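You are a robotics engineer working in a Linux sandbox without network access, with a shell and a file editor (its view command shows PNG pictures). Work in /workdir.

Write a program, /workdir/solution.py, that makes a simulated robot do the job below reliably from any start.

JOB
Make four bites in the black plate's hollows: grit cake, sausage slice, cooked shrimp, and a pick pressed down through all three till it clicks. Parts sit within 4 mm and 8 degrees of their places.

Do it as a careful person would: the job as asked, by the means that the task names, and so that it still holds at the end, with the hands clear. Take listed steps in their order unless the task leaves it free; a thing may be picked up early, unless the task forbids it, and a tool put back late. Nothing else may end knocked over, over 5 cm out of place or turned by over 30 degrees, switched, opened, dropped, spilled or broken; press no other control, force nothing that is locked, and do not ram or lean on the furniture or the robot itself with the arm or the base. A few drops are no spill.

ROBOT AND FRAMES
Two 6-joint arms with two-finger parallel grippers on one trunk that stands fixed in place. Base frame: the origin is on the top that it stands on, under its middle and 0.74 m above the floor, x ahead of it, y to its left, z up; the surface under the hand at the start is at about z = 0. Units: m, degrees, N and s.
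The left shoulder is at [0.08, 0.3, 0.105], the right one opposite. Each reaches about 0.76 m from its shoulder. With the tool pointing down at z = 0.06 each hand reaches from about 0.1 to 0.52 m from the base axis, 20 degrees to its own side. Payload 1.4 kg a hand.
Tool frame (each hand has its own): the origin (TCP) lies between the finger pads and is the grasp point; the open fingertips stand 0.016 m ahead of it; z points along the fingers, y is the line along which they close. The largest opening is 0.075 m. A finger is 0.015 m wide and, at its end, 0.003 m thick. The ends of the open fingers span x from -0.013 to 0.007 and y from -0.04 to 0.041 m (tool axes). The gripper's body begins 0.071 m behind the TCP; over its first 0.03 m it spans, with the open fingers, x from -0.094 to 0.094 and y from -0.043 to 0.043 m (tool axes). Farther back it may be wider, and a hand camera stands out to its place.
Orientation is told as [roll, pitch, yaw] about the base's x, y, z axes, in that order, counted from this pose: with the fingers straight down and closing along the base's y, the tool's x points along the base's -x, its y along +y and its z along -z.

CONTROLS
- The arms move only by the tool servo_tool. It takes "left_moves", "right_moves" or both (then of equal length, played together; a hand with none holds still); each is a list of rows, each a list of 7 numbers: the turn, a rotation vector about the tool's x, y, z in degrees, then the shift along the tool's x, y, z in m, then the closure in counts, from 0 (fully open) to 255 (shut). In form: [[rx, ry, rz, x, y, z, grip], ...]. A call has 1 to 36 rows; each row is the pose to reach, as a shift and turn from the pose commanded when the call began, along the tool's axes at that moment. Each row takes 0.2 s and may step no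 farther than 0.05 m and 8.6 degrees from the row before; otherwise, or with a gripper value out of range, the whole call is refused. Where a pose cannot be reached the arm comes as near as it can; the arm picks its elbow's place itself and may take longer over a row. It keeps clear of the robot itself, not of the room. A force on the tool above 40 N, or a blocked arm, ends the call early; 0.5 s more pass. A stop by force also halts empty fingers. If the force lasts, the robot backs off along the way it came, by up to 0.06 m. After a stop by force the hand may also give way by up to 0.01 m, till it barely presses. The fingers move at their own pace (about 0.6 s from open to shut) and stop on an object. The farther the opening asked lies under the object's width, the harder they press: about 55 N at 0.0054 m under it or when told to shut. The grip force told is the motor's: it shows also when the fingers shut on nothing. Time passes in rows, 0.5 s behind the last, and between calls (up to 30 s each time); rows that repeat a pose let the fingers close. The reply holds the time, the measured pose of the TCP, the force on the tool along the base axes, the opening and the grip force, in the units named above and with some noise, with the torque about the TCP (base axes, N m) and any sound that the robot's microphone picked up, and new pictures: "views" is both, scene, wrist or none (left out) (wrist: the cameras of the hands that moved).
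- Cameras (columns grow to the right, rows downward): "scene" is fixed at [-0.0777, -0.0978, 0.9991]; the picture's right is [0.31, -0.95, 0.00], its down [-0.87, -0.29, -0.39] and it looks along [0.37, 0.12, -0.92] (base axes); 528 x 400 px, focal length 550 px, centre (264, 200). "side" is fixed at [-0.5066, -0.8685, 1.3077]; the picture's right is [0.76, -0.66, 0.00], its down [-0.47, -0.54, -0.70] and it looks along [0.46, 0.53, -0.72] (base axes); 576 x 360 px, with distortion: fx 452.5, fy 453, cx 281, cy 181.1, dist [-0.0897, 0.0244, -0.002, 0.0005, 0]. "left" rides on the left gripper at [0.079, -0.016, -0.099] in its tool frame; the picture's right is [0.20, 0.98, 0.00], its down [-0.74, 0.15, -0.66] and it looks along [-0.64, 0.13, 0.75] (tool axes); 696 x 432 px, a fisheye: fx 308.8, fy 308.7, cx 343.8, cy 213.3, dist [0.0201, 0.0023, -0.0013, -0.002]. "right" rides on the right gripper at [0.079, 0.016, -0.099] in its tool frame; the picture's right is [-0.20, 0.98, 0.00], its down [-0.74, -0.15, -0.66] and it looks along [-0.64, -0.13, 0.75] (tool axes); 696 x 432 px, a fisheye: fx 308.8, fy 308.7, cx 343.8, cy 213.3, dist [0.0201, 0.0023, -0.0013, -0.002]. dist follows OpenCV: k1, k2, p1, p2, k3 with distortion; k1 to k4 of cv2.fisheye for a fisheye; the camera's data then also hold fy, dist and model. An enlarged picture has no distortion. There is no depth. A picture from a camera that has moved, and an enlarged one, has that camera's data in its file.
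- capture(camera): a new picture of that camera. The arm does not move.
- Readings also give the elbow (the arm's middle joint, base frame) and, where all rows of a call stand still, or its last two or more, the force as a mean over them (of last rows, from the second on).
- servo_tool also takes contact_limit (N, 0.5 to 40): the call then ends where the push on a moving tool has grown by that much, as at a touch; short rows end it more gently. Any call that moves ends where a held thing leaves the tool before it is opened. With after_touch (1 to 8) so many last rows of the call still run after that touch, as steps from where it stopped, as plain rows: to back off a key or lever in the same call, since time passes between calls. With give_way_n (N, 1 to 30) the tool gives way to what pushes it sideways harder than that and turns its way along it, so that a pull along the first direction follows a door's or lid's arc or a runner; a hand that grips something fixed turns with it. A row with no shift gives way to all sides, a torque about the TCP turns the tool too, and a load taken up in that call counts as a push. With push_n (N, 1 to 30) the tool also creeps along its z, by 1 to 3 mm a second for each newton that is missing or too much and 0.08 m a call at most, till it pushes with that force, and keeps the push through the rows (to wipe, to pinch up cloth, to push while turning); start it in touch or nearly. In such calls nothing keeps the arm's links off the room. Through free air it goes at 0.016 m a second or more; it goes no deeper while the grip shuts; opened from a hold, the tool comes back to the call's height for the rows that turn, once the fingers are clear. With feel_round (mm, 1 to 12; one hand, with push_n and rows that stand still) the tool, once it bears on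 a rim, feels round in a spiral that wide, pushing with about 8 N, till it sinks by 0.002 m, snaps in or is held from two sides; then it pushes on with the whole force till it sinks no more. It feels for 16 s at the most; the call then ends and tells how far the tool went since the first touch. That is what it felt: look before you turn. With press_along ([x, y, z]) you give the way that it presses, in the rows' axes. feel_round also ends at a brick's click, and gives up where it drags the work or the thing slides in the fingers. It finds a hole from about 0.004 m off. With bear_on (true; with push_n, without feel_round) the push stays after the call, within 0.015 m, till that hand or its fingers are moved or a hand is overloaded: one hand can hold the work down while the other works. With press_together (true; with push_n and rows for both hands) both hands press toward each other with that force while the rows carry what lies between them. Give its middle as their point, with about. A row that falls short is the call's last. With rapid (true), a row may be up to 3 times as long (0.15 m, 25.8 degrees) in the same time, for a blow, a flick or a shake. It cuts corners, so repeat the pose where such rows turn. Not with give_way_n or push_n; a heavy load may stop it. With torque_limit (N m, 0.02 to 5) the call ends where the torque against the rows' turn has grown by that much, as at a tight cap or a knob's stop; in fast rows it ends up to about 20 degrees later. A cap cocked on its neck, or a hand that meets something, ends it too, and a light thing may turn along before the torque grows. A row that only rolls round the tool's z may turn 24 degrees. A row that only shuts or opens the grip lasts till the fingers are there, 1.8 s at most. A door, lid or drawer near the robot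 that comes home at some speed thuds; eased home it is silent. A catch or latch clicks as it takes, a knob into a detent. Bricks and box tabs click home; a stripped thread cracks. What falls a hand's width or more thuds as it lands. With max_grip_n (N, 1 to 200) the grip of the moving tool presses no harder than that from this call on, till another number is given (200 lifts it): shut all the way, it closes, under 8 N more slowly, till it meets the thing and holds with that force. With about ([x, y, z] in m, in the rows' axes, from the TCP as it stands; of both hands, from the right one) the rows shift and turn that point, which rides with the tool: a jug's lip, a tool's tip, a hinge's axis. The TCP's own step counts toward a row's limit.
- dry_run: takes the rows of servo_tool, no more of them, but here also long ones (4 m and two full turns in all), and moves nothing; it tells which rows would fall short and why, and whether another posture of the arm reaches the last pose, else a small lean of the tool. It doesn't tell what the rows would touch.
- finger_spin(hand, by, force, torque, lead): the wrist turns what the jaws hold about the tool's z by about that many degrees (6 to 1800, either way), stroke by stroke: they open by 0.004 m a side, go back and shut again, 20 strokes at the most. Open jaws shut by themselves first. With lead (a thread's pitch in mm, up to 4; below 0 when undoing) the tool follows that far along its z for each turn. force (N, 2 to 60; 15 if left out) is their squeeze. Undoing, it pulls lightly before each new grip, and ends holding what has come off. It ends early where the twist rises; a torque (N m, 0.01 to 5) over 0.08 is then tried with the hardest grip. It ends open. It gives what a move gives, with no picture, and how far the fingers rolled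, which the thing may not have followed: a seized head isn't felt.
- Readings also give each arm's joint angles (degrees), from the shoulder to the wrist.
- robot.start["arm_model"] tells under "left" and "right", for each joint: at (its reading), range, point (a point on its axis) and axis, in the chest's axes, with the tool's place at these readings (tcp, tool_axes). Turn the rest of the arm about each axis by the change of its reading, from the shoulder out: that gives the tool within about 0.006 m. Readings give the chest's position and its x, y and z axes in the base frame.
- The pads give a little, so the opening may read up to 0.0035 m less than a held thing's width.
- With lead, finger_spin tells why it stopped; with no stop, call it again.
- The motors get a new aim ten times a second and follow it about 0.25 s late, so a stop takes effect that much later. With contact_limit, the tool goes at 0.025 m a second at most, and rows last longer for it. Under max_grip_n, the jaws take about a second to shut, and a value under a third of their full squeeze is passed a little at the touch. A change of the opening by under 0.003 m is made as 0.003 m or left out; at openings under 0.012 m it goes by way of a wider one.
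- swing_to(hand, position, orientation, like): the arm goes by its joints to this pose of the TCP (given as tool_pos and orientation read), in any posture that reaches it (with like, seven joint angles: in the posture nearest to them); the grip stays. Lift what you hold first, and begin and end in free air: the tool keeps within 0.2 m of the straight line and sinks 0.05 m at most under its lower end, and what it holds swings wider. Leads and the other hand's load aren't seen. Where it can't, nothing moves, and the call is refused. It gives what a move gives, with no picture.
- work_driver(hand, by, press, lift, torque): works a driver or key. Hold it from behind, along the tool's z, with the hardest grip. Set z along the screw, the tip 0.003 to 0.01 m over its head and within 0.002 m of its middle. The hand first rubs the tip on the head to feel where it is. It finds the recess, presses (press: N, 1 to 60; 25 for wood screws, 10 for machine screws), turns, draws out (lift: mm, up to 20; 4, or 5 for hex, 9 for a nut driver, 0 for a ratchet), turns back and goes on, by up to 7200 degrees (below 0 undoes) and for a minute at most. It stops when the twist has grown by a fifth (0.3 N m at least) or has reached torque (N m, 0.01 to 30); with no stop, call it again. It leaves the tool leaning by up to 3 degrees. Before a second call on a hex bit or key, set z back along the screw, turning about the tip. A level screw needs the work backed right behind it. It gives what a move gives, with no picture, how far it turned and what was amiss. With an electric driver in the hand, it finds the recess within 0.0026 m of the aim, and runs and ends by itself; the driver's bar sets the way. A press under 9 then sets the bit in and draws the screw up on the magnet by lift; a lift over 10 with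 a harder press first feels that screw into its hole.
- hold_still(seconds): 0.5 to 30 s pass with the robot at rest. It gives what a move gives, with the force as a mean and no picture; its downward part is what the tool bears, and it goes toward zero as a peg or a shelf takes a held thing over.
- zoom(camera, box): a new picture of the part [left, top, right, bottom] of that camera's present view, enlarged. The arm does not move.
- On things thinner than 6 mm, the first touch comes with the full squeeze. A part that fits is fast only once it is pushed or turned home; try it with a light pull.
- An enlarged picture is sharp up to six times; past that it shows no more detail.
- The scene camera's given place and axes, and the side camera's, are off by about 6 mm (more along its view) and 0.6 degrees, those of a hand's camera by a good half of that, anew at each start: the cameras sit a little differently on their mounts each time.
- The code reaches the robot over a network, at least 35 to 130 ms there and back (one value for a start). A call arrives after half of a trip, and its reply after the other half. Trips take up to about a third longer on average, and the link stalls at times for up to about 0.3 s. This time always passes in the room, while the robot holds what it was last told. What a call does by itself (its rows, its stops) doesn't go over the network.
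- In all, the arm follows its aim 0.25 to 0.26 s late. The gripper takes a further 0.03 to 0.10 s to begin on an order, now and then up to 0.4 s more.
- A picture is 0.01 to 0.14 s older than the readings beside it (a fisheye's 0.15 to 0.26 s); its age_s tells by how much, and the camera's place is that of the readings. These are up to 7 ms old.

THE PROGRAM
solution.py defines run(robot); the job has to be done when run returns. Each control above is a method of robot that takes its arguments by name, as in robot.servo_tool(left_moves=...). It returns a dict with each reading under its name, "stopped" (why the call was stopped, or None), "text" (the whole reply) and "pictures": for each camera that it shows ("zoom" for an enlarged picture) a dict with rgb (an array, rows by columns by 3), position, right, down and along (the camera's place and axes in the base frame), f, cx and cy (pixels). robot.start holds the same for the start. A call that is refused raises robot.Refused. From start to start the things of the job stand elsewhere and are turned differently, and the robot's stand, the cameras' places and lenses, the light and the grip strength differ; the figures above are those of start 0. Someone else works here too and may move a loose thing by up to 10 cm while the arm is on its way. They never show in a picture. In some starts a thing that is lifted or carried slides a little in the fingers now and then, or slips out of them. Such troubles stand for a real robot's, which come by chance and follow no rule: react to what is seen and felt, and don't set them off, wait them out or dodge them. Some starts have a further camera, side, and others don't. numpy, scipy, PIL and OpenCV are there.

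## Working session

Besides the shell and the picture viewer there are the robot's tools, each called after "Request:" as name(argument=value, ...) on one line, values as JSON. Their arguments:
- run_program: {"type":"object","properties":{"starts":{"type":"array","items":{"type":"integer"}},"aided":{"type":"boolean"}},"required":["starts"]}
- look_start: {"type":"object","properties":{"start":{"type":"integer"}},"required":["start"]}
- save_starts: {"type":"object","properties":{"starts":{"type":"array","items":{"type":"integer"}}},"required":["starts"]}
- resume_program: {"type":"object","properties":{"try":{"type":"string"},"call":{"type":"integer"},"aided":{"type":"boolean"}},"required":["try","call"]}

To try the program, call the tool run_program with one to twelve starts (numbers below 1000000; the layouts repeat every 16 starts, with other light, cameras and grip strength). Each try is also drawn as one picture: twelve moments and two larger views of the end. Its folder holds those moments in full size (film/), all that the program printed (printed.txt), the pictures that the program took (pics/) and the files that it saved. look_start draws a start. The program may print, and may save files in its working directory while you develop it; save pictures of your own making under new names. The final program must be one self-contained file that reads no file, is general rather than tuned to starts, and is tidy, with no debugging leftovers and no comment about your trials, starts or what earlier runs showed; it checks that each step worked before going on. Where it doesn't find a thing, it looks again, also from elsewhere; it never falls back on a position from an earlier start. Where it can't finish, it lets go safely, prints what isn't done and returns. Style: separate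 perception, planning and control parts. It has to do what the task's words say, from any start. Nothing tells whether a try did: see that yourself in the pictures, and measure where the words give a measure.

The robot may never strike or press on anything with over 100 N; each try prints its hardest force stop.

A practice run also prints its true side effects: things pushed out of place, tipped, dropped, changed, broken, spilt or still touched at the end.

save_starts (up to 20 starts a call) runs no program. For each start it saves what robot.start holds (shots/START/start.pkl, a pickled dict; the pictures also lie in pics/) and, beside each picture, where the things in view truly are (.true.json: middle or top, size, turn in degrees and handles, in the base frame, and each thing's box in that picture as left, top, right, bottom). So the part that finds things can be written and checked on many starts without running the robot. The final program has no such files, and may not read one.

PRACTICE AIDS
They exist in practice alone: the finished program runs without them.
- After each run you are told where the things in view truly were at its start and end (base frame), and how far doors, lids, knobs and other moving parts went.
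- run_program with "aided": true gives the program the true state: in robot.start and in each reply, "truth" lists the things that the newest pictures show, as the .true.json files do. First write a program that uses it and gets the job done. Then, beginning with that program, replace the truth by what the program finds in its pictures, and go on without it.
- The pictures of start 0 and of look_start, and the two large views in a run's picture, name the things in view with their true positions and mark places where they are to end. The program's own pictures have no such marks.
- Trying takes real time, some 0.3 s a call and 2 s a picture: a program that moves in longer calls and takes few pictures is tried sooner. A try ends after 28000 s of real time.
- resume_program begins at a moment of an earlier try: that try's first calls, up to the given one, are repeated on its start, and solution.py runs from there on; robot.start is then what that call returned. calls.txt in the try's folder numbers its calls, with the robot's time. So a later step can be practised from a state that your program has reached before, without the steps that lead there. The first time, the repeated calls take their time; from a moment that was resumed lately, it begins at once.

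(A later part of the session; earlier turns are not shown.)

```bash
cd /workdir && cat src/c1_kinematics.py src/c2_room.py
```

```text
# ======================================================================================== planning

HAND_WEIGHT = np.array([-0.03, 0, -0.1])  # where it acts, in tool axes
SAG = np.array([0, 1.6, -0.7, 6.5, 9.8, 0]) * DEG  # of each joint, for a metre of that weight's lever


class Kinematics:
    """One arm. Its angles are azimuth, shoulder, elbow, wrist pitch, wrist yaw and roll.

    forward and inverse go by the maker's model, as the readings do; tool and solve add the arm's own errors.
    """

    def __init__(self, model, chest):
        moving = np.ptp(model["range"], axis=1) > 0
        points = np.array(model["point"])[moving] + chest
        axes = np.array(model["axis"])[moving]
        tool = frame(np.add(model["tcp"], chest), turn(turn_vector(np.transpose(model["tool_axes"]))))
        wrist = points[5] + axes[5] * ((points[4] - points[5]) @ axes[5])
        self.base = points[0] * [1, 1, 0]
        self.shoulder = np.linalg.norm((points[1] - self.base)[:2]), points[1, 2]
        self.links = np.linalg.norm(np.diff([*points[1:4], wrist], axis=0), axis=1)
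        self.hand = tool[:3, :3].T @ (origin(tool) - wrist)
        self.set_errors(USUAL_ERRORS[:6], USUAL_ERRORS[6:12])
        angles = self.inverse(tool)
        signs = np.sign(np.sum(self.jacobian(angles)[3:].T * axes, axis=1))
        travel = (np.array(model["range"]).T - model["at"])[:, moving] * DEG
        self.low, self.high = np.sort(angles + signs * travel, axis=0)

    @staticmethod
    def bearings(azimuth):
        cos, sin = np.cos(azimuth), np.sin(azimuth)
        return np.stack([cos, sin, 0 * cos], -1), np.stack([-sin, cos, 0 * cos], -1)

    def chain(self, angles):
        """The tool's pose, the joints (shoulder, elbow, forearm's end, wrist) and the wrist's outward side."""
        out, across = self.bearings(angles[..., 0])
        joints = [self.base + self.shoulder[0] * out + self.shoulder[1] * UP]
        for index, length in enumerate(self.links):
            pitch = angles[..., 1:index + 2].sum(-1, keepdims=True)
            along = np.sin(pitch) * out + np.cos(pitch) * UP
            joints.append(joints[-1] + length * along)
        normal = np.cos(pitch) * out - np.sin(pitch) * UP
        yaw, roll = angles[..., 4:5], angles[..., 5:6]
        z = np.cos(yaw) * along + np.sin(yaw) * across
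        x = np.cos(roll) * normal - np.sin(roll) * np.cross(z, normal)
        axes = np.stack([x, np.cross(z, x), z], -1)
        return frame(joints[-1] + axes @ self.hand, axes), joints, -normal

    def forward(self, angles):
        return self.chain(angles)[0]

    def inverse(self, tool):
        """The angles for tool poses; NaN where the arm is too short."""
        x, y, z = (tool[..., :3, index] for index in range(3))
        wrist = origin(tool) - tool[..., :3, :3] @ self.hand - self.base
        azimuth = np.arctan2(wrist[..., 1], wrist[..., 0])
        out, across = self.bearings(azimuth)
        pitch = np.arctan2(np.sum(z * out, -1), z[..., 2]) % (2 * np.pi)
        upper, fore, last = self.links
        reach = np.sum(wrist * out, -1) - last * np.sin(pitch) - self.shoulder[0]
        rise = wrist[..., 2] - last * np.cos(pitch) - self.shoulder[1]
        cosine = (reach ** 2 + rise ** 2 - upper ** 2 - fore ** 2) / (2 * upper * fore)
        elbow = np.arccos(np.where(abs(cosine) < 1, cosine, np.nan))
        shoulder = np.arctan2(reach, rise) - np.arctan2(fore * np.sin(elbow), upper + fore * cosine)
        normal = np.cos(pitch)[..., None] * out - np.sin(pitch)[..., None] * UP
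        return np.stack([azimuth, shoulder, elbow, pitch - shoulder - elbow, np.arcsin(np.sum(z * across, -1)),
                         np.arctan2(np.sum(normal * y, -1), np.sum(normal * x, -1))], -1)

    def jacobian(self, angles):
        return difference(self.forward(angles + 1e-5 * np.eye(6)), self.forward(angles)).T / 1e-5

    def set_errors(self, offsets, foot_step):
        self.offsets, self.stand = offsets, nudged(frame(self.base), foot_step) @ frame(-self.base)

    def sag(self, angles):
        tool, joints, outward = self.chain(angles)
        weight, across = origin(tool @ frame(HAND_WEIGHT)), self.bearings(angles[..., 0])[1]
        levers = [np.sum(np.cross(joint - weight, UP) * axis, -1) for joint, axis in zip(joints, [across] * 3 + [outward])]
        return SAG * np.stack([0 * levers[0], *levers, 0 * levers[0]], -1)

    def true(self, read):
        return read + self.offsets + self.sag(read)

    def tool(self, read):
        """Where the tool truly is at these readings."""
        return self.stand @ self.forward(self.true(read))

    def solve(self, tool):
        """The readings at which the tool is truly at this pose."""
        read = self.inverse(inverse(self.stand) @ tool) - self.offsets
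        return read - self.sag(read)

    def margin(self, angles):
        """How far the nearest joint is from its end; negative out of reach."""
        return np.nan_to_num(np.minimum(angles - self.low, self.high - angles).min(-1), nan=-1.0)


Prism = namedtuple("Prism", "pose half corner")

# Balls that stand in for the left hand: x, y, z in tool axes, radius, wanted clearance. A finger's y counts from its pad.
FINGER_BALLS = np.array([
    [0.004, 0.002, 0.014, 0.002, 0.002], [-0.005, 0.002, 0.014, 0.002, 0.002], [0.003, 0.004, 0.003, 0.004, 0.008],
    [-0.016, 0.004, 0.002, 0.004, 0.008], [0.0, 0.006, -0.018, 0.007, 0.015], [-0.03, 0.006, -0.02, 0.007, 0.015],
    [-0.005, 0.012, -0.04, 0.012, 0.02], [-0.028, 0.011, -0.04, 0.011, 0.02], [-0.05, 0.01, -0.04, 0.011, 0.02],
    [-0.01, 0.026, -0.065, 0.018, 0.025], [-0.044, 0.026, -0.065, 0.018, 0.025], [-0.078, 0.026, -0.065, 0.018, 0.025],
    [-0.078, 0.004, -0.064, 0.016, 0.025]])
BODY_BALLS = np.array([
    [-0.044, 0, -0.09, 0.048, 0.025], [-0.044, 0, -0.14, 0.035, 0.025], [-0.044, 0, -0.18, 0.04, 0.025],
    [0.015, 0, -0.115, 0.015, 0.025], [0.05, -0.005, -0.11, 0.016, 0.025], [0.088, -0.016, -0.108, 0.02, 0.025]])
CLUTTER_HEIGHT = 0.16
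LEAST_ROOM = 0.2
JOINT_MARGIN = 3 * DEG


def block(pose, length, width, height, corner=0.0):
    """A box with rounded upright edges that stands on pose."""
    return Prism(pose @ frame([0, 0, height / 2]), np.array([length, width, height]) / 2, corner)


def post(pose, radius, height):
    return block(pose, 2 * radius, 2 * radius, height, radius)


def upright_distance(flat, upright):
    return np.hypot(np.maximum(flat, 0), np.maximum(upright, 0)) + np.minimum(np.maximum(flat, upright), 0)


def robot_prisms(arms, own=None):
    """The mast, both arms' feet as the robot itself sees them and, but for the one that moves, the arms as they are parked."""
    feet = [level(apply(arm.stand, arm.base) * [1, 1, 0]) for arm in arms]
    mast = level(np.mean([origin(foot) - arm.base for arm, foot in zip(arms, feet)], axis=0))
    prisms = [post(mast, 0.055, 0.05), post(mast, 0.04, 0.11), post(mast @ frame(axes=turn([0, -15 * DEG, 0])), 0.03, 0.8)]
    for arm, foot in zip(arms, feet):
        prisms += [block(foot, 0.07, 0.19, 0.056), post(foot, 0.04, 0.11)]
        if arm is not own:
            prisms += [post(shifted(foot, 0.05 * UP), 0.055, 0.1), post(shifted(foot, 0.15 * UP), 0.11, 0.3)]
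    return prisms


def prism_distance(prisms, points):
    """From points to the nearest prism."""
    nearest = np.inf
    for pose, half, corner in prisms:
        beyond = abs(apply(inverse(pose), points)) - half
        flat = upright_distance(beyond[..., 0] + corner, beyond[..., 1] + corner) - corner
        nearest = np.minimum(nearest, upright_distance(flat, beyond[..., 2]))
    return nearest


class Space:
    """What one arm must keep clear of.

    clutter is a top view of the distance to things that are no part of the job; shunned are postures that went badly.
    """

    def __init__(self, kinematics, prisms, clutter=None, shunned=()):
        self.kinematics, self.prisms, self.clutter, self.shunned = kinematics, prisms, clutter, shunned

    def balls(self, angles, opening, load):
        """Centres for each posture, radii and wanted clearances; then shoulder and elbow."""
        tool, joints, outward = self.kinematics.chain(self.kinematics.true(angles))
        finger = FINGER_BALLS + [0, opening / 2, 0, 0, 0]
        body = BODY_BALLS * [1, np.sign(self.kinematics.base[1]), 1, 1, 1]
        hand = np.vstack([finger, finger * [1, -1, 1, 1, 1], body, *load])
        _, elbow, fore, wrist = joints
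        arm = np.stack([wrist + 0.062 * outward, fore, *np.linspace(fore, elbow, 5)[1:]], -2)
        sizes = np.vstack([hand[:, 3:], np.tile([0.043, 0.025], (arm.shape[-2], 1))])
        centres = apply(self.kinematics.stand, np.concatenate([apply(tool, hand[:, :3]), arm], -2))
        return centres, sizes[:, 0], sizes[:, 1], apply(self.kinematics.stand, joints[:2])

    def rate(self, angles, opening, load=(), wariness=1):
        """For each posture the room at its tightest spot (1 is ample) and a cost for being near things and clutter."""
        room, cost = np.full(len(angles), -1.0), np.full(len(angles), np.inf)
        within = self.kinematics.margin(angles) > JOINT_MARGIN
        if within.any():
            centres, radii, wanted, (shoulder, elbow) = self.balls(angles[within], opening, load)
            distance = np.minimum(prism_distance(self.prisms, centres), centres[..., 2])
            upper, from_shoulder = (elbow - shoulder)[:, None], centres[:, :-4] - shoulder[:, None]
            share = np.clip(np.sum(from_shoulder * upper, -1) / np.sum(upper ** 2, -1), 0, 1)
            to_upper_arm = np.linalg.norm(from_shoulder - share[..., None] * upper, axis=-1) - 0.04
            distance[:, :-4] = np.minimum(distance[:, :-4], to_upper_arm)
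            room[within] = ((distance - radii) / wanted).min(-1)
            cost[within] = 4 * np.clip(1 - room[within], 0, None) ** 2
            if self.clutter is not None:
                aside = sample(self.clutter, TopView.cells(centres), 1.0)
                free = upright_distance(aside, centres[..., 2] - CLUTTER_HEIGHT) - radii
                cost[within] += wariness * np.clip((0.02 - free.min(-1)) / 0.05, 0, 2)
        return room, cost


def parked(kinematics):
    """The arm folded up high and turned to its own side."""
    return np.array([100 * np.sign(kinematics.base[1]), -20, 90, 70, 0, 0]) * DEG


def lookout(kinematics, azimuth):
    """A posture from which the hand's camera looks down on the table; azimuth counts towards the arm's own side."""
    side = np.sign(kinematics.base[1])
    return np.array([azimuth * side, -20 * DEG, 95 * DEG, 95 * DEG, 0, 90 * DEG * side])


def raised(kinematics, angles, height):
    """A posture with the tool higher up, leaning outward as far as the joints ask."""
    tool = kinematics.tool(angles)
    _, across = kinematics.bearings(angles[0])
    steps = np.array([np.r_[height * UP, -lean * DEG * across] for lean in range(0, 60, 5)])
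    postures = kinematics.solve(nudged(tool, steps))
    return postures[kinematics.margin(postures) > 2 * JOINT_MARGIN][:1]


def plan_route(space, start, goal, opening, load, barred_leg):
    """Postures that lead from start to goal by straight lines in the joints, or None.

    barred_leg tells the first leg of a route that the robot itself would not allow, if any.
    """
    kinematics = space.kinematics
    ends = np.array([start, goal])
    postures = [ends] + [raised(kinematics, end, height) for end in ends for height in (0.035, 0.07, 0.13)]
    postures += [[[azimuth, -15 * DEG, elbow * DEG, 70 * DEG, 0, roll]] for elbow in (85, 105)
                 for azimuth, roll in (*ends[:, [0, 5]], ends[:, [0, 5]].mean(0))]
    postures = np.vstack(postures)
    least = min(LEAST_ROOM, space.rate(ends, opening, load)[0].clip(-0.9).min() - 0.05)
    costs = np.zeros((len(postures),) * 2)
    for first, second in itertools.combinations(range(len(postures)), 2):
        span = np.linalg.norm((postures[second] - postures[first]) * [1, 1, 1, 0.6, 0.5, 0.4])
        line = np.linspace(postures[first], postures[second], 4 + int(span / 0.06))[1:-1]
        room, cost = space.rate(line, opening, load, wariness=4)
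        if room.min() > least:
            costs[first, second] = 0.1 + span + cost.max() + cost.mean()
        if second == 1 and room.min() > 1 and cost.max() == 0 and barred_leg(ends) is None:
            return ends
    for _ in range(20):
        _, before = dijkstra(costs, directed=False, indices=1, return_predecessors=True)
        if before[0] < 0:
            break
        route = [0]
        while route[-1] != 1:
            route.append(before[route[-1]])
        leg = barred_leg(postures[route])
        if leg is None:
            return postures[route]
        costs[tuple(sorted(route[leg:leg + 2]))] = 0
    return None
```

```bash
cd /workdir && cat src/c4_moves.py; cat tmp/near9.py; cat tmp/near8.py; cat tmp/plan8.py
```

```text
# The hand leans about the line along which it closes; in tight spots that line is canted a little as well.
LEANS, CANTS = DEG * np.transpose([(lean, 0) for lean in (-41, -35, -28, -20, -10, 0, 7, 15, 22, 29, 35, 40, 44, 48)]
                                  + [(lean, cant) for lean in (-35, 39, 44) for cant in (-6, 6)])
SPINS = np.arange(0, 360, 5) * DEG
SHRIMP_PINCH = 65 * DEG  # the line along which it is closed on best
PLAY_TO_TAKE, PLAY_TO_LEAVE = 0.0145, 0.01  # of the open fingers
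MOST_DROP = 0.0025  # how high over its place a part may be let go
NO_WAY = 100.0

# An arm takes a part with the tool at grip, in the part's frame; it goes to a hollow, or first to a spot on the table.
Move = namedtuple("Move", "cost arm part grip hollow spot")


@functools.cache
def grips(kind):
    """The tool's poses on a part, for each lean and spin."""
    axes = turn(np.outer(SPINS, UP)) @ (turn(np.outer(CANTS, [1, 0, 0])) @ turn(np.outer(-LEANS, [0, 1, 0])))[:, None] @ FINGERS_DOWN
    lowest = (axes @ (FINGER * [1, 0, 1] - PAD_POINT).T)[..., 2, :].min(-1) - abs(CANTS[:, None]) * kind.width / 4
    return frame(np.multiply.outer(kind.clearance - lowest, UP) - axes @ PAD_POINT + SHRIMP_MIDDLE * (kind is SHRIMP), axes)


@functools.cache
def grip_costs(kind):
    costs = ((LEANS[:, None] - kind.lean) / (30 * DEG)) ** 2 + (CANTS[:, None] / (4 * DEG)) ** 2 + 0 * SPINS
    if kind is PICK:
        costs[(CANTS != 0) | (LEANS > 36 * DEG)] = np.inf
    if kind is SHRIMP:
        askew = abs(wrap(2 * (SPINS + 90 * DEG - SHRIMP_PINCH))) / 2
        costs += np.where(askew < 26 * DEG, (askew / (25 * DEG)) ** 2, np.inf)
    return costs


def hover(tool, kind):
    """Above this pose of the tool, and so far on that the camera sees past a held part; a steeply leaning hand stays back."""
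    ahead = unit(np.cross(tool[..., :3, 1], UP))
    lean = np.sum(ahead * tool[..., :3, 2], -1, keepdims=True)
    height = kind.lift - np.interp(lean, [0.5, 1], [0, 0.03])
    return shifted(tool, height * UP + np.interp(lean, [-1, 0.2, 0.5, 1], [0.072, 0, 0, -0.08]) * ahead)


def posture_costs(space, tools, kind, play, leeway=0.0):
    """What it costs to have the hand at these poses and above them: nearness to things and to the arm's limits."""
    total = 0
    for poses, leeway in ((tools, leeway), (hover(tools, kind), 2 * DEG)):
        angles = space.kinematics.solve(poses).reshape(-1, 6)
        room, cost = space.rate(angles, kind.width + play)
        ease = np.minimum(space.kinematics.margin(angles) + leeway, 0.6 * np.nan_to_num(angles[:, 2] - 5 * DEG))
        cost += np.clip(1 - ease / (15 * DEG), 0, None) ** 2 + 0.5 * angles[:, 4] ** 2 + 0.02 * angles[:, 5] ** 2
        for other in space.shunned:
            nearness = np.sum((angles - other) ** 2, 1)
            cost += 1 / (1 + nearness / (15 * DEG) ** 2) + 3 * np.exp(-nearness / (7 * DEG) ** 2)
        total = total + np.where((room > LEAST_ROOM) & (ease > 5 * DEG), cost, np.inf)
    return total.reshape(tools.shape[:-2])


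def best_grip(kind, taking, leaving):
    """The cheapest grip that serves at both ends, and its cost. A round part may be left at any spin."""
    costs = grip_costs(kind) + taking + (leaving if kind is SHRIMP else leaving.min(1, keepdims=True))
    return min(costs.min(), NO_WAY), grips(kind)[np.unravel_index(costs.argmin(), costs.shape)]


def choose_move(world, arms, parts, lacking, hollows, busy):
    """The next of these parts for one of these hollows, chosen so that all the lacking ones can be served."""
    kind, strays = parts[0].kind, [part for part in parts if world.on_plate(part)]
    moves = {}
    for arm in arms:
        space = world.space(arm.kinematics, *strays[:1])
        leaving = [posture_costs(space, world.goal(kind, hollow) @ grips(kind), kind, PLAY_TO_LEAVE) for hollow in lacking]
        for row, part in enumerate(parts):
            taking = posture_costs(world.space(arm.kinematics, part), part.pose @ grips(kind), kind, PLAY_TO_TAKE)
            for column, hollow in enumerate(lacking):
                cost, grip = best_grip(kind, taking, leaving[column])
                if (row, column) not in moves or cost < moves[row, column].cost:
                    moves[row, column] = Move(cost, arm, part, grip, hollow, None)
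    costs = np.array([moves[pair].cost for pair in sorted(moves)]).reshape(len(parts), len(lacking))
    paired = [moves[pair] for pair in zip(*linear_sum_assignment(costs))]
    return min((move for move in paired if move.hollow in hollows), default=None,
               key=lambda move: move.cost + (move.arm is not busy))


def choose_relay(world, arms, part, hollow):
    """The best move to a free spot from which the part can go on to its hollow."""
    kind, best = part.kind, Move(NO_WAY, None, part, None, None, None)
    spaces = [world.space(arm.kinematics, part) for arm in arms]

    def tables(pose, play):
        return [posture_costs(space, pose @ grips(kind), kind, play) for space in spaces]

    taking, leaving = tables(part.pose, PLAY_TO_TAKE), tables(world.goal(kind, hollow), PLAY_TO_LEAVE)
    for spot in world.spots * (kind is not PICK) + [origin(part.pose)] * (not world.on_plate(part)):
        between = tables(level(spot), PLAY_TO_TAKE)
        for steps in range(0, len(SPINS), 4 if kind is SHRIMP else len(SPINS)):
            turned = np.roll(between, -steps, axis=2)
            onward = min(best_grip(kind, *ends)[0] for ends in zip(turned, leaving))
            for arm, *ends in zip(arms, taking, turned):
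                cost, grip = best_grip(kind, *ends)
                if cost + onward < best.cost:
                    best = Move(cost + onward, arm, part, grip, None, level(spot, SPINS[steps]))
    return best


def choose_release(space, kind, goal, in_hand):
    """The spin of the goal that suits the arm best, if the part is round, and its cost."""
    spins = level([0, 0, 0], SPINS[:1] if kind is SHRIMP else SPINS)
    costs = posture_costs(space, shifted(goal, MOST_DROP * UP) @ spins @ inverse(in_hand), kind, PLAY_TO_LEAVE, 2 * DEG)
    return spins[costs.argmin()], costs.min()


def load_balls(kind, in_hand):
    """Balls that stand in for a held part."""
    radius = min(kind.radius, kind.height / 2)
    heights = np.linspace(radius, kind.height - radius, int(np.ceil(kind.height / radius / 2)))
    centres = np.unique(np.vstack([ring(kind.radius - radius, height, 8) for height in heights]), axis=0)
    return [[*centre, radius, 0.012] for centre in apply(in_hand, centres)]


def calibration_postures(space, plate, count=7):
    """Postures, as unlike each other as may be, from which the hand's camera sees much of the plate."""
    kinematics, chance = space.kinematics, np.random.default_rng(0)
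    along, distance, lean, side, spin = chance.uniform(
        [-0.12, 0.08, -10 * DEG, -20 * DEG, -90 * DEG], [0.12, 0.16, 30 * DEG, 20 * DEG, 90 * DEG], (400, 5)).T
    points = apply(plate, np.outer(along, [1, 0, 0]) + PLATE_SIZE[2] * UP)
    azimuth = np.arctan2(*(points - kinematics.base).T[1::-1])
    axes = Rotation.from_euler("ZYX", np.column_stack([azimuth, -lean, side])).as_matrix() @ turn(np.outer(spin, UP)) @ FINGERS_DOWN
    postures = kinematics.solve(frame(points - distance[:, None] * axes[:, :, 2], axes))
    postures = postures[(space.rate(postures, FULL_OPENING)[0] > 1) & (postures[:, 2] > 25 * DEG)]
    if len(postures) < count:
        return postures
    scaled = postures / postures.std(0)
    chosen = [np.linalg.norm(scaled - scaled.mean(0), axis=1).argmin()]
    while len(chosen) < count:
        chosen.append(np.linalg.norm(scaled[:, None] - scaled[chosen], axis=2).min(1).argmax())
    return postures[sorted(chosen, key=lambda index: postures[index, 5])]
import sys; sys.path.insert(0,"/workdir/tmp")
from plan8 import *
for d in(-0.008,-0.004,0,0.005):
  xy=np.array([0.132,-0.38])+d*np.array([0.67,-0.74])
  arms,W,p=setup(11,xy,SAUSAGE) if d==-0.008 else (arms,W,p);p.pose=level([*xy,0])
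  K=arms[0].kinematics;sp=W.space(K,p)
  t=posture_costs(sp,p.pose@grips(SAUSAGE),SAUSAGE,PLAY_TO_TAKE)+grip_costs(SAUSAGE);print('d',d,'finite',np.isfinite(t).sum())
  for k in np.argsort(t.ravel())[:6]:
    i,j=np.unravel_index(k,t.shape);tl=p.pose@grips(SAUSAGE)[i,j];Q=K.solve(np.array([tl,hover(tl,SAUSAGE)]))
    print('  %.1f'%t[i,j],'lean %.0f cant %.0f spin %.0f'%(LEANS[i]/DEG,CANTS[i]/DEG,wrap(SPINS[j]+48*DEG)/DEG),(Q/DEG).round().astype(int).tolist(),sp.rate(Q,0.0565)[0].round(2))
import sys; sys.path.insert(0,"/workdir/tmp")
from plan8 import *
arms,W=world(11)
p=min([p for p in W.loose if p.kind is SAUSAGE],key=lambda p:np.linalg.norm(origin(p.pose)[:2]-[0.132,-0.38]));print(origin(p.pose))
K=arms[0].kinematics;sp=W.space(K,p);print(K.base,apply(K.stand,K.base))
L=[l for l in pickle.load(open(f'runs/041_start11/log.pkl','rb')) if l['tag']=='near'][0]['out'];print(apply(L[0][8],K.base),L[0][9]/DEG)
for i in (0,1,2):
  for j in range(50,62):
    tl=p.pose@grips(SAUSAGE)[i,j];Q=K.solve(np.array([tl,hover(tl,SAUSAGE)]));r=sp.rate(Q,0.0578)[0]
    ce,ra,wa,_=sp.balls(Q[:1],0.0578,());dd=np.array([(prism_distance([pr],ce)-ra)[0]/wa for pr in sp.prisms]);k=np.unravel_index(dd.argmin(),dd.shape)
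    print(round(LEANS[i]/DEG),round(SPINS[j]/DEG),(Q/DEG).round().tolist(),r.round(2),(K.margin(Q)/DEG).round(),'ball',k[1],origin(sp.prisms[k[0]].pose).round(3),sp.prisms[k[0]].half.round(3))
import sys; sys.path.insert(0,"/workdir/tmp")
from plan2 import *
import lib
def setup(s,xy,kind):
    arms,W=world(s)
    P=[p for p in W.loose if p.kind is PICK]
    if len(P)==3:
        d=origin(P[2].pose)-origin(P[1].pose);W.loose.append(Part(PICK,shifted(P[2].pose,d)));W.stands.append(post(level((origin(P[2].pose)+d)*[1,1,0]),*STANDS[PICK]))
    p=min([p for p in W.loose if p.kind is kind],key=lambda p:np.linalg.norm(origin(p.pose)[:2]-xy));p.pose=level([*xy,0]);return arms,W,p
if __name__=='__main__':
  arms,W,p=setup(4,[0.615,-0.477],SAUSAGE);K=arms[0].kinematics;sp=W.space(K,p)
  S=np.arange(-10,75,5)
  for play in (0.018,0.012):
    print('play',play,'       ',' '.join('%7d'%s for s in S))
    for cant in(0,-4,-7):
      for lean in(30,34,38,42,46):
        lib.LEANS,lib.CANTS,lib.SPINS=np.array([lean*DEG]),np.array([cant*DEG]),S*DEG;grips.cache_clear();tl=p.pose@grips(SAUSAGE)[0]
        Q,Q2=K.solve(tl),K.solve(hover(tl,SAUSAGE));r,r2=sp.rate(Q,0.039+play)[0],sp.rate(Q2,0.039+play)[0]
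        print('cant %2d lean %2d'%(cant,lean),' '.join('%3.0f/%-3s'%(a*10,'%.0f'%(b*10) if q[2]>13.3*DEG else 'x') if a>-1 else '   -   ' for a,b,q in zip(r,r2,Q2)))
```

```bash
cd /workdir && cat src/d1_arm.py
```

```text
# ========================================================================================= control

BACKLASH = np.array([0.16, 0.04, 0.01, 0.03, 0.07, 0.04]) * DEG
FRICTION_LAG = np.array([0.24, 0.53, 0.55, 0.55, 0.48, 0.38]) * DEG + BACKLASH
STIFFNESS = np.array([80, 150, 70, 40, 20, 10])
RUN_UPS = np.array(list(itertools.product(*[[-1.9, -1.2, -0.7, 0.7, 1.2, 1.9]] * 5, [0.8]))) * DEG
ROW_SHIFT, ROW_TURN, MOST_ROWS = 0.04, 7 * DEG, 36
SHUT = 255
GRIP_STEP = 0.003  # the least that the opening can change by
RUN_IN = 0.0013  # from so much wider than firm food, one step holds it without a dent
FOOD_STIFFNESS = 2200  # in N/m
LIGHT_TOUCH, FIRM_GRIP, NO_LIMIT = 0.9, 1.7, 200  # in N
HAND_BOX = [194, 4, 494, 304]  # the part of a hand's picture with the fingertips and what lies under them


class Setback(Exception):
    """A step did not go as planned; a fresh look may mend it."""


class NoWay(Setback):
    """A move could not be made, but nothing has been upset; another choice may do."""


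def closure_for(opening):
    return int(np.clip(np.round((1 - opening / FULL_OPENING) * SHUT), 0, SHUT))


class Arm:
    """Moves one arm by its joints, making up for their friction."""

    def __init__(self, robot, name):
        self.robot, self.name = robot, name
        self.kinematics = Kinematics(robot.start["arm_model"][name], robot.start["chest position"])
        self.way = np.zeros(6)  # that each joint last moved
        self.snapped = self.calibrated = False
        self.note(robot.start)
        self.mount = inverse(self.kinematics.forward(self.angles)) @ camera_pose(robot.start["pictures"][name])
        self.aim = None
        self.closure, self.limit = 0, NO_LIMIT
        self.lag = np.array([-FRICTION_LAG, FRICTION_LAG])

    def note(self, reply):
        axes = Rotation.from_euler("xyz", reply[f"{self.name}_orientation"], degrees=True).as_matrix() @ FINGERS_DOWN
        self.angles = self.kinematics.inverse(frame(reply[f"{self.name}_tool_pos"], axes)) - BACKLASH * self.way
        self.opening = reply[f"{self.name}_opening"]
        self.squeeze = reply[f"{self.name}_grasp_force"]
        self.snapped |= any(sound in str(reply.get("heard")) for sound in ("snap", "click"))

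    @property
    def tool(self):
        return self.kinematics.tool(self.angles)

    def take_aim(self):
        """Rows count from the commanded pose, which is unknown at the start and after a stop of either arm."""
        angles = np.clip(self.angles, self.kinematics.low + 2 * DEG, self.kinematics.high - 2 * DEG)
        pose = self.kinematics.forward(angles)
        orientation = Rotation.from_matrix(pose[:3, :3] @ FINGERS_DOWN).as_euler("xyz", degrees=True)
        try:
            self.note(self.robot.swing_to(hand=self.name, position=origin(pose).tolist(), orientation=orientation.tolist()))
        except self.robot.Refused:
            self.note(self.robot.hold_still(seconds=0.5))
        self.aim = angles

    def rows(self, aims):
        steps = inverse(self.kinematics.forward(self.aim)) @ self.kinematics.forward(aims)
        poses = np.hstack([unwound(turn_vector(steps)) / DEG, origin(steps)])
        return {f"{self.name}_moves": [[*pose, self.closure] for pose in poses.tolist()]}

    def first_barred(self, postures):
        """The index of the first of these postures that the robot would not let the arm reach, if any."""
        if self.aim is None:
            self.take_aim()
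        try:
            short = re.search(r"fall short: row (\d+)", self.robot.dry_run(**self.rows(postures))["text"])
        except self.robot.Refused:
            return 0
        return int(short[1]) - 1 if short else None

    def barred_leg(self, route):
        each = MOST_ROWS // (len(route) - 1)
        index = self.first_barred(np.vstack([np.linspace(*leg, each + 1)[1:] for leg in zip(route, route[1:])]))
        return None if index is None else index // each

    def may_go(self, tool):
        """Whether the robot lets the arm go to this pose, and a little nearer to its body."""
        out, across = self.kinematics.bearings(self.angles[0])
        postures = self.kinematics.solve(shifted(tool, 0.004 * np.array([across, -across, -out])))
        postures = postures[self.kinematics.margin(postures) > 2 * DEG]
        return len(postures) > 0 and self.first_barred(postures) is None

    def send(self, aims, **options):
        """One row for each posture, and more where the step is too long for one."""
        aims = np.clip([self.aim, *aims], self.kinematics.low + 1.5 * DEG, self.kinematics.high - 1.5 * DEG)
        counts = 1 + (self.effort(aims) / 1.15).astype(int)
        aims = np.vstack([np.linspace(first, second, count + 1)[1:] for first, second, count in zip(aims, aims[1:], counts)])
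        for batch in np.array_split(aims, 1 + (len(aims) - 1) // MOST_ROWS):
            try:
                reply = self.robot.servo_tool(**self.rows(batch), **options)
            except self.robot.Refused as refusal:
                self.aim = None
                raise Setback(f"the {self.name} arm's move was refused: {refusal}")
            self.note(reply)
            self.aim = batch[-1]
            if reply["stopped"] or "out of reach" in reply["text"]:
                self.aim = None
                raise Setback(f"the {self.name} arm stopped: {reply['stopped'] or 'out of reach'}")

    def effort(self, path):
        """How many rows each step of a path is worth."""
        poses = self.kinematics.forward(path)
        steps = difference(poses[1:], poses[:-1])
        return np.max([np.linalg.norm(steps[:, :3], axis=1) / ROW_SHIFT, np.linalg.norm(steps[:, 3:], axis=1) / ROW_TURN,
                       abs(np.diff(path, axis=0)).max(1) / ROW_TURN], axis=0)

    def follow(self, path, still=0.12 * DEG):
        """Goes through postures; each joint that moves is led by its lag in that direction."""
        if self.aim is None:
            self.take_aim()
        aims, last = [self.aim], self.angles
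        for angles in path:
            moving = (abs(angles - last) > still) | (np.sign(angles - last) == self.way)
            self.way, last = np.where(moving, np.sign(angles - last), self.way), np.where(moving, angles, last)
            aims.append(np.where(moving, angles + np.where(self.way > 0, self.lag[1], self.lag[0]), aims[-1]))
        self.send(aims[1:] + aims[-1:])

    def travel(self, route):
        """Along straight lines in the joints, gathering and losing speed gently."""
        fine = np.vstack([np.linspace(first, second, 40) for first, second in zip([self.angles, *route[1:-1]], route[1:])])
        marks = np.r_[0, np.cumsum(self.effort(fine) + 1e-9)]
        count = int(marks[-1]) + 3
        speeds = np.minimum(np.minimum(np.arange(1, count + 1), np.arange(count, 0, -1)), 3)
        stops = np.cumsum([*speeds, 0, 0]) / speeds.sum() * marks[-1]
        self.follow(np.column_stack([np.interp(stops, marks, column) for column in fine.T]))

    def line(self, tool, step):
        """Postures on the straight way to a pose of the tool."""
        change = difference(tool, self.tool)
        count = 1 + int(max(np.linalg.norm(change[:3]) / step, np.linalg.norm(change[3:]) / (3 * DEG)))
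        path = self.kinematics.solve(nudged(self.tool, np.outer(np.arange(1, count + 1) / count, change)))
        if self.kinematics.margin(path).min() < 0:
            raise Setback(f"the {self.name} arm cannot reach there")
        return path

    def slide(self, tool, step=0.012):
        self.follow(self.line(tool, step))

    def way_up(self, heights, slope):
        """Postures at these heights over the tool and away from the shoulder by slope, as far as the arm can go."""
        way = UP + slope * self.kinematics.bearings(self.angles[0])[0]
        path = self.kinematics.solve(shifted(self.tool, np.outer(heights, way)))
        path = path[np.logical_and.accumulate((self.kinematics.margin(path) > 2 * DEG) & (path[:, 2] > 10 * DEG))]
        return path[:self.first_barred(path)] if len(path) else path

    def rise(self, height):
        """Straight up; outward as well where that leads higher."""
        heights, paths = np.linspace(0, height, 2 + int(height / 0.008))[1:], []
        for slope in (0, 0.5, 1.0):
            paths.append(self.way_up(heights, slope))
            if len(paths[-1]) == len(heights):
                break
        self.follow(max(paths, key=len))

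    def settle(self, tool, point=(0, 0, 0), sideways=0.0007, upright=0.0015, tries=7, blocked=0.005):
        """Brings a point of the tool to its place from above with all joints sliding, which repeats well.

        Returns the miss. It does not try again where the tool stays higher than blocked.
        """
        goal, spot = self.line(tool, 1.0)[-1], frame(point)
        motion = difference(self.kinematics.tool(goal + 1e-5 * np.eye(6)) @ spot, self.kinematics.tool(goal) @ spot).T / 1e-5
        moves = RUN_UPS @ motion[:3].T
        run_up = RUN_UPS[np.argmin(np.linalg.norm(moves[:, :2], axis=1) + 0.3 * abs(moves[:, 2] - 0.007))]
        weights = 1 / np.array([0.0003] * 3 + [0.3 * DEG] * 3)
        gain = np.linalg.pinv(np.vstack([motion * weights[:, None], np.eye(6) / (0.15 * DEG)]))[:, :6] * weights
        sides = (run_up < 0).astype(int), np.arange(6)
        for _ in range(tries):
            lead_in = self.line(self.kinematics.tool(goal + run_up), 0.015)
            self.follow([*lead_in, *(goal + np.outer([1, 0.6, 0.3, 0.1, 0], run_up))])
            miss = difference(tool @ spot, self.tool @ spot)
            if miss[2] < -blocked:
                break
            self.lag[sides] = np.clip(self.lag[sides] + 0.5 * gain @ miss, *np.sort(np.outer([0, 2.2], -np.sign(run_up) * FRICTION_LAG), axis=0))
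            if np.linalg.norm(miss[:2]) < sideways and abs(miss[2]) < upright:
                break
        return miss

    def press(self, tool, forces):
        """Presses straight down from this pose, harder step by step, until something clicks. Tells whether it did."""
        drift = np.zeros(6)
        for force in forces:
            drift[2] = difference(self.tool, tool)[2] - 0.001
            angles = self.kinematics.solve(nudged(tool, drift))
            torques = -force * self.kinematics.jacobian(angles)[2]
            aim = angles + torques / STIFFNESS + np.clip(torques / 0.5, -1, 1) * FRICTION_LAG
            self.send(self.aim + np.outer([1 / 3, 2 / 3, 1, 1, 1], aim - self.aim))
            if self.snapped:
                break
            drift += [0.6, 0.6, 0, 0.4, 0.4, 0.4] * difference(tool, self.tool)
        self.send(np.linspace(self.aim, self.angles, 4)[1:])
        return self.snapped

    def snapshot(self):
        return Snapshot(self.robot.zoom(camera=self.name, box=HAND_BOX)["pictures"]["zoom"], self.angles, self.opening)

    def look(self):
        return hand_view(self.snapshot(), self.kinematics, self.mount)

    def set_fingers(self, opening, limit):
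        if self.aim is None:
            self.take_aim()
        self.closure, self.limit = closure_for(opening), limit
        self.send([self.aim] * 3, max_grip_n=limit)

    def open(self, opening):
        """A limit on the grip stays until the fingers have let go."""
        if self.closure != closure_for(opening):
            self.set_fingers(opening, self.limit if self.closure == SHUT else NO_LIMIT)

    def let_go(self, width):
        """Fingers that cannot open stick in a hollow; they take hold again and open a little higher up."""
        asked = max(self.opening + 0.002, width) + PLAY_TO_LEAVE
        for _ in range(3):
            self.open(asked)
            if self.opening > asked - GRIP_STEP:
                break
            self.close(self.opening - GRIP_STEP)
            self.rise(0.003)

    def close(self, opening, limit=NO_LIMIT):
        """The robot may take a soft part's give for its loss and stop, which does no harm here."""
        with contextlib.suppress(Setback):
            self.set_fingers(opening, limit)
        self.squeeze = np.mean([self.squeeze, self.robot.hold_still(seconds=0.5)[f"{self.name}_grasp_force"]])

    def pinch(self, width):
        """A step of the fingers from a touch would dent firm food, so they take a single one from just outside it."""
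        self.close(width + RUN_IN)
        if self.squeeze < LIGHT_TOUCH and self.opening > width:
            self.close(self.opening - 0.8 * GRIP_STEP)

    def grasp(self, kind):
        """Closes on a part; while the hold is too light, anew from where the part was felt. Tells whether it is held."""
        width = kind.width
        for _ in range(7):
            if kind.force:
                self.close(0, kind.force)
            else:
                self.pinch(width)
            if self.squeeze > FIRM_GRIP or self.opening < 0.75 * kind.width:
                break
            width = self.opening + self.squeeze / FOOD_STIFFNESS
            self.open(width + RUN_IN + 2 * GRIP_STEP)
        return self.holds(kind)

    def holds(self, kind):
        return self.squeeze > LIGHT_TOUCH and 0.75 < self.opening / kind.width < 1.1
```

```bash
cd /workdir && cat src/d2_job.py
```

```text
LOOKOUT_AZIMUTHS = np.array([40, -20, -80, 145, 100]) * DEG
FLAT = np.array([1, 1, 0, 0, 0, 1])
MOST_SETBACKS = 14
MOST_ATTEMPTS = 4  # to place a part before it is put back and taken anew


class Job:
    """Surveys the table and moves the parts one by one, checking each."""

    def __init__(self, robot):
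        self.robot = robot
        self.arms = [Arm(robot, name) for name in ("right", "left")]
        self.world = World([arm.kinematics for arm in self.arms])
        self.scene_pose = camera_pose(robot.start["pictures"]["scene"])
        self.busy = None  # the arm that is not parked
        self.last_goal = None  # an arm and the posture that it was sent to
        self.move, self.in_hand = None, None  # of the part that is held
        self.came_from, self.attempts = None, 0
        self.phantoms = []  # parts that were not there when the hand came
        self.maybes = []  # doubtful finds since the last survey

    # ------------------------------------------------------------------ getting about

    def go(self, arm, posture, slack=0.003):
        """Takes an arm to a posture, with the other one parked."""
        if self.busy is not arm:
            self.park()
            arm.aim = None
        load = load_balls(self.move.part.kind, self.in_hand) if self.move and self.move.arm is arm else ()
        self.last_goal = arm, posture
        route = plan_route(self.world.space(arm.kinematics, slack=slack), arm.angles, posture, arm.opening, load, arm.barred_leg)
        if route is None:
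            raise NoWay(f"the {arm.name} arm has no free way")
        self.busy = arm
        arm.travel(route)

    def park(self):
        if self.busy:
            self.go(self.busy, parked(self.busy.kinematics))
            self.busy = None

    def shun(self):
        if self.last_goal:
            arm, posture = self.last_goal
            self.world.shunned[arm.kinematics].append(posture)

    def fold_arms(self):
        """Parks the arms before anything is known of the table: up first, then aside."""
        for arm in self.arms:
            kinematics = arm.kinematics
            folded = np.r_[arm.angles[0], parked(kinematics)[1:4], arm.angles[4:]]
            arm.travel([arm.angles, *raised(kinematics, arm.angles, 0.07), folded, parked(kinematics)])

    # ------------------------------------------------------------------ looking

    def scene_view(self):
        return View(self.robot.capture(camera="scene")["pictures"]["scene"], self.scene_pose)

    def close_up(self, camera, whole, part):
        point = apply(part.pose, part.kind.height * UP)
        middle, half = whole.project(point), max(0.06 * whole.scale(point), 50)
        box = np.clip([middle - half, middle + half], 0, whole.rgb.shape[1::-1]).astype(int).ravel().tolist()
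        return View(self.robot.zoom(camera=camera, box=box)["pictures"]["zoom"], whole.pose)

    def locate_plate(self, view):
        """The first time, the plate's size also tells how high the scene camera is."""
        first = self.world.plate is None
        guess = find_plate(TopView(view, PLATE_SIZE[2]))[0]
        fit = refine(view, PLATE_OUTLINE, guess, spread(0.01, 0.01 if first else 0.0001, 0.01, 3), (5, 4, 3, 2))
        if fit.support < SURE:
            raise Setback("the plate is not to be seen")
        self.world.move_plate(level(origin(fit.pose) * [1, 1, 0], heading(fit.pose)))
        view.pose = self.scene_pose = shifted(self.scene_pose, -origin(fit.pose) * UP)

    def locate_card(self, top):
        fit = refine(top.view, CARD_SHAPE, find_card(top)[0], spread(0.02, 0.0001, 0.01, 3), (10, 8, 6, 4, 3))
        if fit.support > SURE:
            self.world.card = fit.pose
        elif self.world.card is None:
            raise Setback("the recipe card is not to be seen")

    def locate_part(self, view, part, reach, most_turn=24):
        """Measures a loose part; anew if it may lie at another height than was expected."""
        def measure(part, reach, most_turn):
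            seen = measure_part(view, part, reach, 0.0002 if self.world.on_plate(part) else 0.001, most_turn)
            return seen, seen if part.kind is PICK else Part(part.kind, self.world.laid(seen, origin(view.pose)), seen.score)

        seen, laid = measure(part, reach, most_turn)
        if abs(origin(laid.pose)[2] - origin(part.pose)[2]) < 0.002:
            return laid
        _, again = measure(laid, 0.006, 8)
        return again if again.score > seen.score - 0.1 else seen

    def add_parts(self, camera, whole, table):
        """Adds the loose parts that a view shows, each confirmed in a close-up. What fell may also lie on a bite."""
        world = self.world
        found = find_parts(whole.without(solids(world.loose + world.placed()), 1), table)
        candidates = [(part, 0.008) for part in found if not world.behind_card(part, origin(whole.pose))]
        candidates += [(Part(kind, world.site(hollow) @ level(KINDS[len(bite)].seat * UP)), 0.045, 180)
                       for hollow, bite in enumerate(world.bites) if bite for kind in KINDS[len(bite):-1]]
        for candidate, *reach in candidates:
            if world.short_of(candidate.kind) and not is_among(candidate, world.loose) and whole.shows(origin(candidate.pose)):
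                part = self.locate_part(self.close_up(camera, whole, candidate), candidate, *reach)
                if not is_among(part, world.loose):
                    (world.loose if part.score > VERY_SURE and not is_among(part, self.phantoms) else self.maybes).append(part)

    def add_if_short(self, parts):
        for part in parts:
            if self.world.short_of(part.kind) and not is_among(part, self.world.loose):
                self.world.loose.append(part)

    def review_bite(self, whole, hollow):
        """Strikes off the parts of a bite that no longer show there, unless something covers them."""
        world = self.world
        for part in reversed(world.stack(hollow)):
            if not world.in_sight(part, origin(whole.pose)) or any(apart(part.pose, stray.pose) < 0.04 for stray in world.strays()):
                break
            if measure_part(self.close_up("scene", whole, part), part, 0.004, 0.0002).score > SURE:
                break
            world.bites[hollow].pop()

    def survey(self):
        """Finds everything afresh with the arms parked. Parts that do not show are taken to lie where they did."""
        self.park()
        world, view = self.world, self.scene_view()
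        self.locate_plate(view)
        top = TopView(view, 0.0)
        self.locate_card(top)
        earlier, world.loose, self.maybes = world.loose, world.strays(), []
        self.add_parts("scene", view, top.table)
        placed = len(world.placed())
        for hollow in range(len(HOLLOWS)):
            self.review_bite(view, hollow)
        if len(world.placed()) < placed:
            self.add_parts("scene", view, top.table)
        self.add_if_short(earlier)
        world.map_table([top, TopView(View(self.robot.start["pictures"]["scene"], self.scene_pose), 0.0)])

    def search_further(self):
        """While parts are missing, each arm swings round to uncover the table and to look for itself.

        If that does not help, the likeliest of the doubtful finds are taken on trust.
        """
        for arm, azimuth in itertools.product(self.arms, LOOKOUT_AZIMUTHS):
            if not any(self.world.short_of(kind) for kind in KINDS):
                break
            try:
                self.go(arm, lookout(arm.kinematics, azimuth))
            except NoWay:
                continue
            whole = Snapshot(self.robot.capture(camera=arm.name)["pictures"][arm.name], arm.angles, arm.opening)
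            self.add_parts("scene", self.scene_view(), None)
            self.add_parts(arm.name, hand_view(whole, arm.kinematics, arm.mount), None)
        doubts = {part: 0.1 * sum(is_among(part, [other]) for other in self.phantoms) - part.score for part in self.maybes}
        self.add_if_short(part for part in sorted(doubts, key=doubts.get) if part.score > 0.8 * SURE)

    def calibrate_arm(self, arm):
        """Finds an arm's errors from its views of the plate, and ties it to the scene camera there."""
        kinematics, plate, snapshots = arm.kinematics, self.world.plate, []
        arm.open(FULL_OPENING)
        for posture in calibration_postures(self.world.space(kinematics, slack=0.02), plate):
            with contextlib.suppress(NoWay):
                self.go(arm, posture, 0.02)
                snapshots.append(arm.snapshot())
        self.park()
        self.locate_plate(self.scene_view())
        if len(snapshots) < 4 or apart(plate, self.world.plate) > 0.003:
            raise Setback("the plate was not seen often enough in one place")
        mount, support = find_mount(snapshots, arm.mount)
        mount, seen, misfits = calibrate(snapshots, kinematics, mount, plate, 0.012)
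        if support < SURE or np.sum(misfits < 6) < len(misfits) - 1:
            kinematics.set_errors(USUAL_ERRORS[:6], USUAL_ERRORS[6:12])
            raise Setback(f"the {arm.name} hand's views of the plate do not agree")
        arm.mount, arm.calibrated, kinematics.stand = mount, True, plate @ inverse(seen) @ kinematics.stand

    def align(self, view):
        """Puts the plate where a hand's view shows it."""
        world = self.world
        fit = measure_plate(view.without(solids(world.loose + world.placed()), 8), world.plate)
        if fit.support < SURE or apart(fit.pose, world.plate) > 0.01:
            raise Setback("the plate is not where it was")
        world.move_plate(level(origin(fit.pose), heading(fit.pose)))

    def find_again(self, arm, part, reach):
        """Measures a loose part under the hand. Returns how far off it was."""
        view = arm.look()
        if self.world.on_plate(part):
            self.align(view)
        seen = self.locate_part(view, part, reach)
        if seen.score < SURE:
            self.world.loose.remove(part)
            self.phantoms.append(part)
            raise Setback(f"a {part.kind.name} is no longer where it was")
        miss, part.pose = difference(seen.pose, part.pose), seen.pose
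        return miss

    # ------------------------------------------------------------------ taking

    def choose(self, kind, hollows):
        """The next move towards this step. What lies astray on the plate comes first."""
        world, strays = self.world, self.world.strays()
        parts = strays[:1] or [part for part in world.loose if part.kind is kind]
        if not parts:
            raise Setback(f"no {kind.name} is to be found")
        lacking = world.lacking(parts[0].kind)[:len(parts)]
        if strays:
            lacking = [min(hollows, key=lambda hollow: apart(world.site(hollow), parts[0].pose))]
        move = choose_move(world, self.arms, parts, lacking, hollows, self.busy)
        if move.cost >= NO_WAY or move.part.kind is not kind or len(strays) > 1:
            move = choose_relay(world, self.arms, move.part, move.hollow)
        if move.cost >= NO_WAY:
            raise Setback(f"a {move.part.kind.name} lies out of reach")
        return move

    def sight(self, move):
        """Brings the open hand over the part and looks. Tells whether the part lies as planned for."""
        arm, part, kind = move.arm, move.part, move.part.kind
        if self.busy is not arm:
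            self.park()
        arm.open(kind.width + PLAY_TO_TAKE)
        self.go(arm, arm.kinematics.solve(hover(part.pose @ move.grip, kind)))
        miss = self.find_again(arm, part, 0.02)
        return np.linalg.norm(miss[:2]) < 0.009 and abs(miss[5]) < 10 * DEG

    def take(self, move):
        arm, part, kind = move.arm, move.part, move.part.kind
        tool = shifted(part.pose @ move.grip, 0.0007 * self.world.on_plate(part) * UP)
        if not arm.may_go(tool):
            raise NoWay(f"the {arm.name} arm would meet the robot's body")
        for height, within in ((0.005, 0.002), (0, 0.001)):
            miss = arm.settle(shifted(tool, height * UP), PAD_POINT, within, within)
            if np.linalg.norm(miss[:3]) > 0.004:
                raise Setback(f"the fingers did not get round a {kind.name}")
        if not arm.grasp(kind):
            arm.open(kind.width + PLAY_TO_TAKE)
            raise Setback(f"the fingers did not close on a {kind.name}")
        self.world.loose.remove(part)
        self.world.retakes[kind, move.hollow] += self.world.on_plate(part)
        off_middle = (origin(inverse(arm.tool) @ part.pose) - origin(inverse(move.grip)))[1]
        self.move, self.in_hand = move, frame([0, -off_middle, 0]) @ inverse(arm.tool) @ part.pose
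        self.came_from, self.attempts, tool = part.pose, 0, arm.tool
        arm.rise(kind.lift)
        self.check_load()
        if kind is PICK:
            self.came_from = level([*origin(tool @ self.in_hand)[:2], origin(part.pose)[2]])

    def check_load(self):
        """Measures how the held part sits in the fingers, and returns the rest of that view."""
        arm, kind = self.move.arm, self.move.part.kind
        view = arm.look()
        held = measure_held(view, Part(kind, arm.tool @ self.in_hand), arm.tool, arm.opening)
        if held.score > (0.8 * SURE if arm.holds(kind) else VERY_SURE):
            self.in_hand = inverse(arm.tool) @ held.pose
        elif not arm.holds(kind):
            self.move = None
            raise Setback(f"the {kind.name} has left the fingers")
        elif self.move.spot is not self.came_from:
            self.turn_back()
            raise NoWay(f"the {kind.name} sits askew in the fingers")
        return view.without(solids([held]), 5)

    def turn_back(self):
        """The held part is to go back to where it came from."""
        self.move = self.move._replace(hollow=None, spot=self.came_from)

    # ------------------------------------------------------------------ placing

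    def target(self):
        move = self.move
        return move.spot if move.hollow is None else self.world.goal(move.part.kind, move.hollow)

    def check_bite(self, view, hollow):
        """The top part of a bite must still sit well; else it has to be placed anew."""
        for part in self.world.stack(hollow)[-1:]:
            seen = measure_part(view, part, 0.012, 0.0002)
            if seen.score < SURE:
                self.world.bites[hollow].pop()
                raise Setback(f"the {part.kind.name} of bite {hollow + 1} is not to be seen")
            if apart(seen.pose, part.pose) > 0.003 or abs(wrap(heading(seen.pose) - heading(part.pose))) > 10 * DEG:
                self.world.bites[hollow].pop()
                self.world.loose.append(seen)
                if not self.world.accept(seen, hollow):
                    self.turn_back()
                    raise NoWay(f"the {part.kind.name} of bite {hollow + 1} has moved")
            else:
                self.world.bites[hollow][-1].pose = inverse(self.world.site(hollow)) @ nudged(part.pose, difference(seen.pose, part.pose) * FLAT / 2)

    def bring(self):
        """Carries the held part over its target and looks at both. Returns the pose for the part."""
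        arm, kind = self.move.arm, self.move.part.kind
        spin, cost = choose_release(self.world.space(arm.kinematics), kind, self.target(), self.in_hand)
        if np.isinf(cost) and self.move.spot is not self.came_from:
            self.turn_back()
            raise NoWay(f"the {kind.name} cannot be left as it is held")
        self.go(arm, arm.kinematics.solve(hover(self.target() @ spin @ inverse(self.in_hand), kind)))
        view = self.check_load()
        if self.move.hollow is not None:
            self.align(view)
            self.check_bite(view, self.move.hollow)
        return self.target() @ spin

    def set_down(self, arm, tool):
        """Brings the part just over its place. It must not be pressed on, or the hand would sink as the fingers open."""
        def lower_to(height, *tolerances):
            return height - arm.settle(shifted(tool, height * UP), origin(self.in_hand), *tolerances)[2]

        reached = lower_to(0.007)
        if reached < 0.011:
            reached = lower_to(0.0012, 0.0009, 0.003, 5)
        elif self.move.hollow is not None:
            raise Setback(f"something lies under the {self.move.part.kind.name}")
        if reached > 0.0026:
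            lower_to(reached + 0.001, 0.0009, 0.003, 5)

    def thread(self, arm, tool):
        """Leads the pick's tip through the shrimp's curl and down the holes. Tells whether it went in."""
        for height, tries in ((0.046, 7), (0.03, 7), (0.021, 1)):
            miss = arm.settle(shifted(tool, height * UP), origin(self.in_hand), tries=tries)
            if np.linalg.norm(miss[:2]) > 0.0025 or miss[2] < -0.0035:
                return False
        for height, leeway in ((0.01, 0.004), (0.005, 0.005)):
            arm.slide(shifted(tool, height * UP), 0.004)
            if difference(arm.tool, tool)[2] > height + leeway:
                return False
        return True

    def set_pick(self, arm, tool):
        """Stands the pick in the holder, or presses it home in a bite."""
        arm.snapped = False
        if not self.thread(arm, tool) or (self.move.hollow is not None and not arm.press(tool, range(3, 31, 3))):
            arm.rise(PICK.lift - difference(arm.tool, tool)[2])
            raise NoWay("the pick did not go home")

    def place(self):
        """Leaves the held part at its target. It counts for a bite if it is then seen to sit well."""
        self.attempts += 1
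        if self.attempts > MOST_ATTEMPTS:
            self.turn_back()
        arm, kind, hollow = self.move.arm, self.move.part.kind, self.move.hollow
        part = Part(kind, self.bring())
        tool = part.pose @ inverse(self.in_hand)
        (self.set_pick if kind is PICK else self.set_down)(arm, tool)
        self.move = None
        self.world.loose.append(part)
        if kind is PICK and hollow is not None:
            self.world.accept(part, hollow)
        arm.let_go(kind.width)
        arm.rise(kind.lift)
        arm.slide(hover(tool, kind))
        if part in self.world.loose:
            self.find_again(arm, part, 0.012)
            if hollow is not None:
                self.world.accept(part, hollow)

    # ------------------------------------------------------------------ the whole

    def get_clear(self):
        """Lifts the hand out of the work, and puts back what it still holds."""
        if self.busy:
            height = min(origin(self.busy.kinematics.tool(self.last_goal[1]))[2], 0.14)
            self.busy.rise(max(height - origin(self.busy.tool)[2], 0.005))
        if self.move:
            self.turn_back()
            with contextlib.suppress(Setback):
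                self.check_load()
        if self.move:
            self.place()

    def take_stock(self):
        """Gets clear of the work and finds out how things stand."""
        if self.world.plate is None:
            self.fold_arms()
        self.get_clear()
        self.survey()
        for arm in self.arms:
            if not arm.calibrated:
                self.calibrate_arm(arm)
        self.search_further()

    def build(self):
        for _ in range(3 * len(KINDS) * len(HOLLOWS)):
            try:
                if self.move:
                    self.place()
                elif step := self.world.next_step():
                    move = self.choose(*step)
                    if self.sight(move) and not (move.hollow is not None and self.world.accept(move.part, move.hollow)):
                        self.take(move)
                else:
                    return
            except NoWay:
                self.shun()

    def work(self):
        """Builds until a survey finds all four bites whole."""
        for _ in range(MOST_SETBACKS):
            try:
                self.take_stock()
                if not self.world.next_step():
                    return
                self.build()
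            except Setback as setback:
                print(f"Setback: {setback}.")
                self.shun()
        for _ in range(MOST_ATTEMPTS):
            with contextlib.suppress(Setback):
                self.get_clear()
                return self.park()

    def report(self):
        for hollow, bite in enumerate(self.world.bites):
            lacks = ", ".join(kind.name for kind in KINDS[len(bite):])
            print(f"Bite {hollow + 1}:", f"not done, it lacks: {lacks}." if lacks else "done.")


def run(robot):
    job = Job(robot)
    job.work()
    job.report()
```

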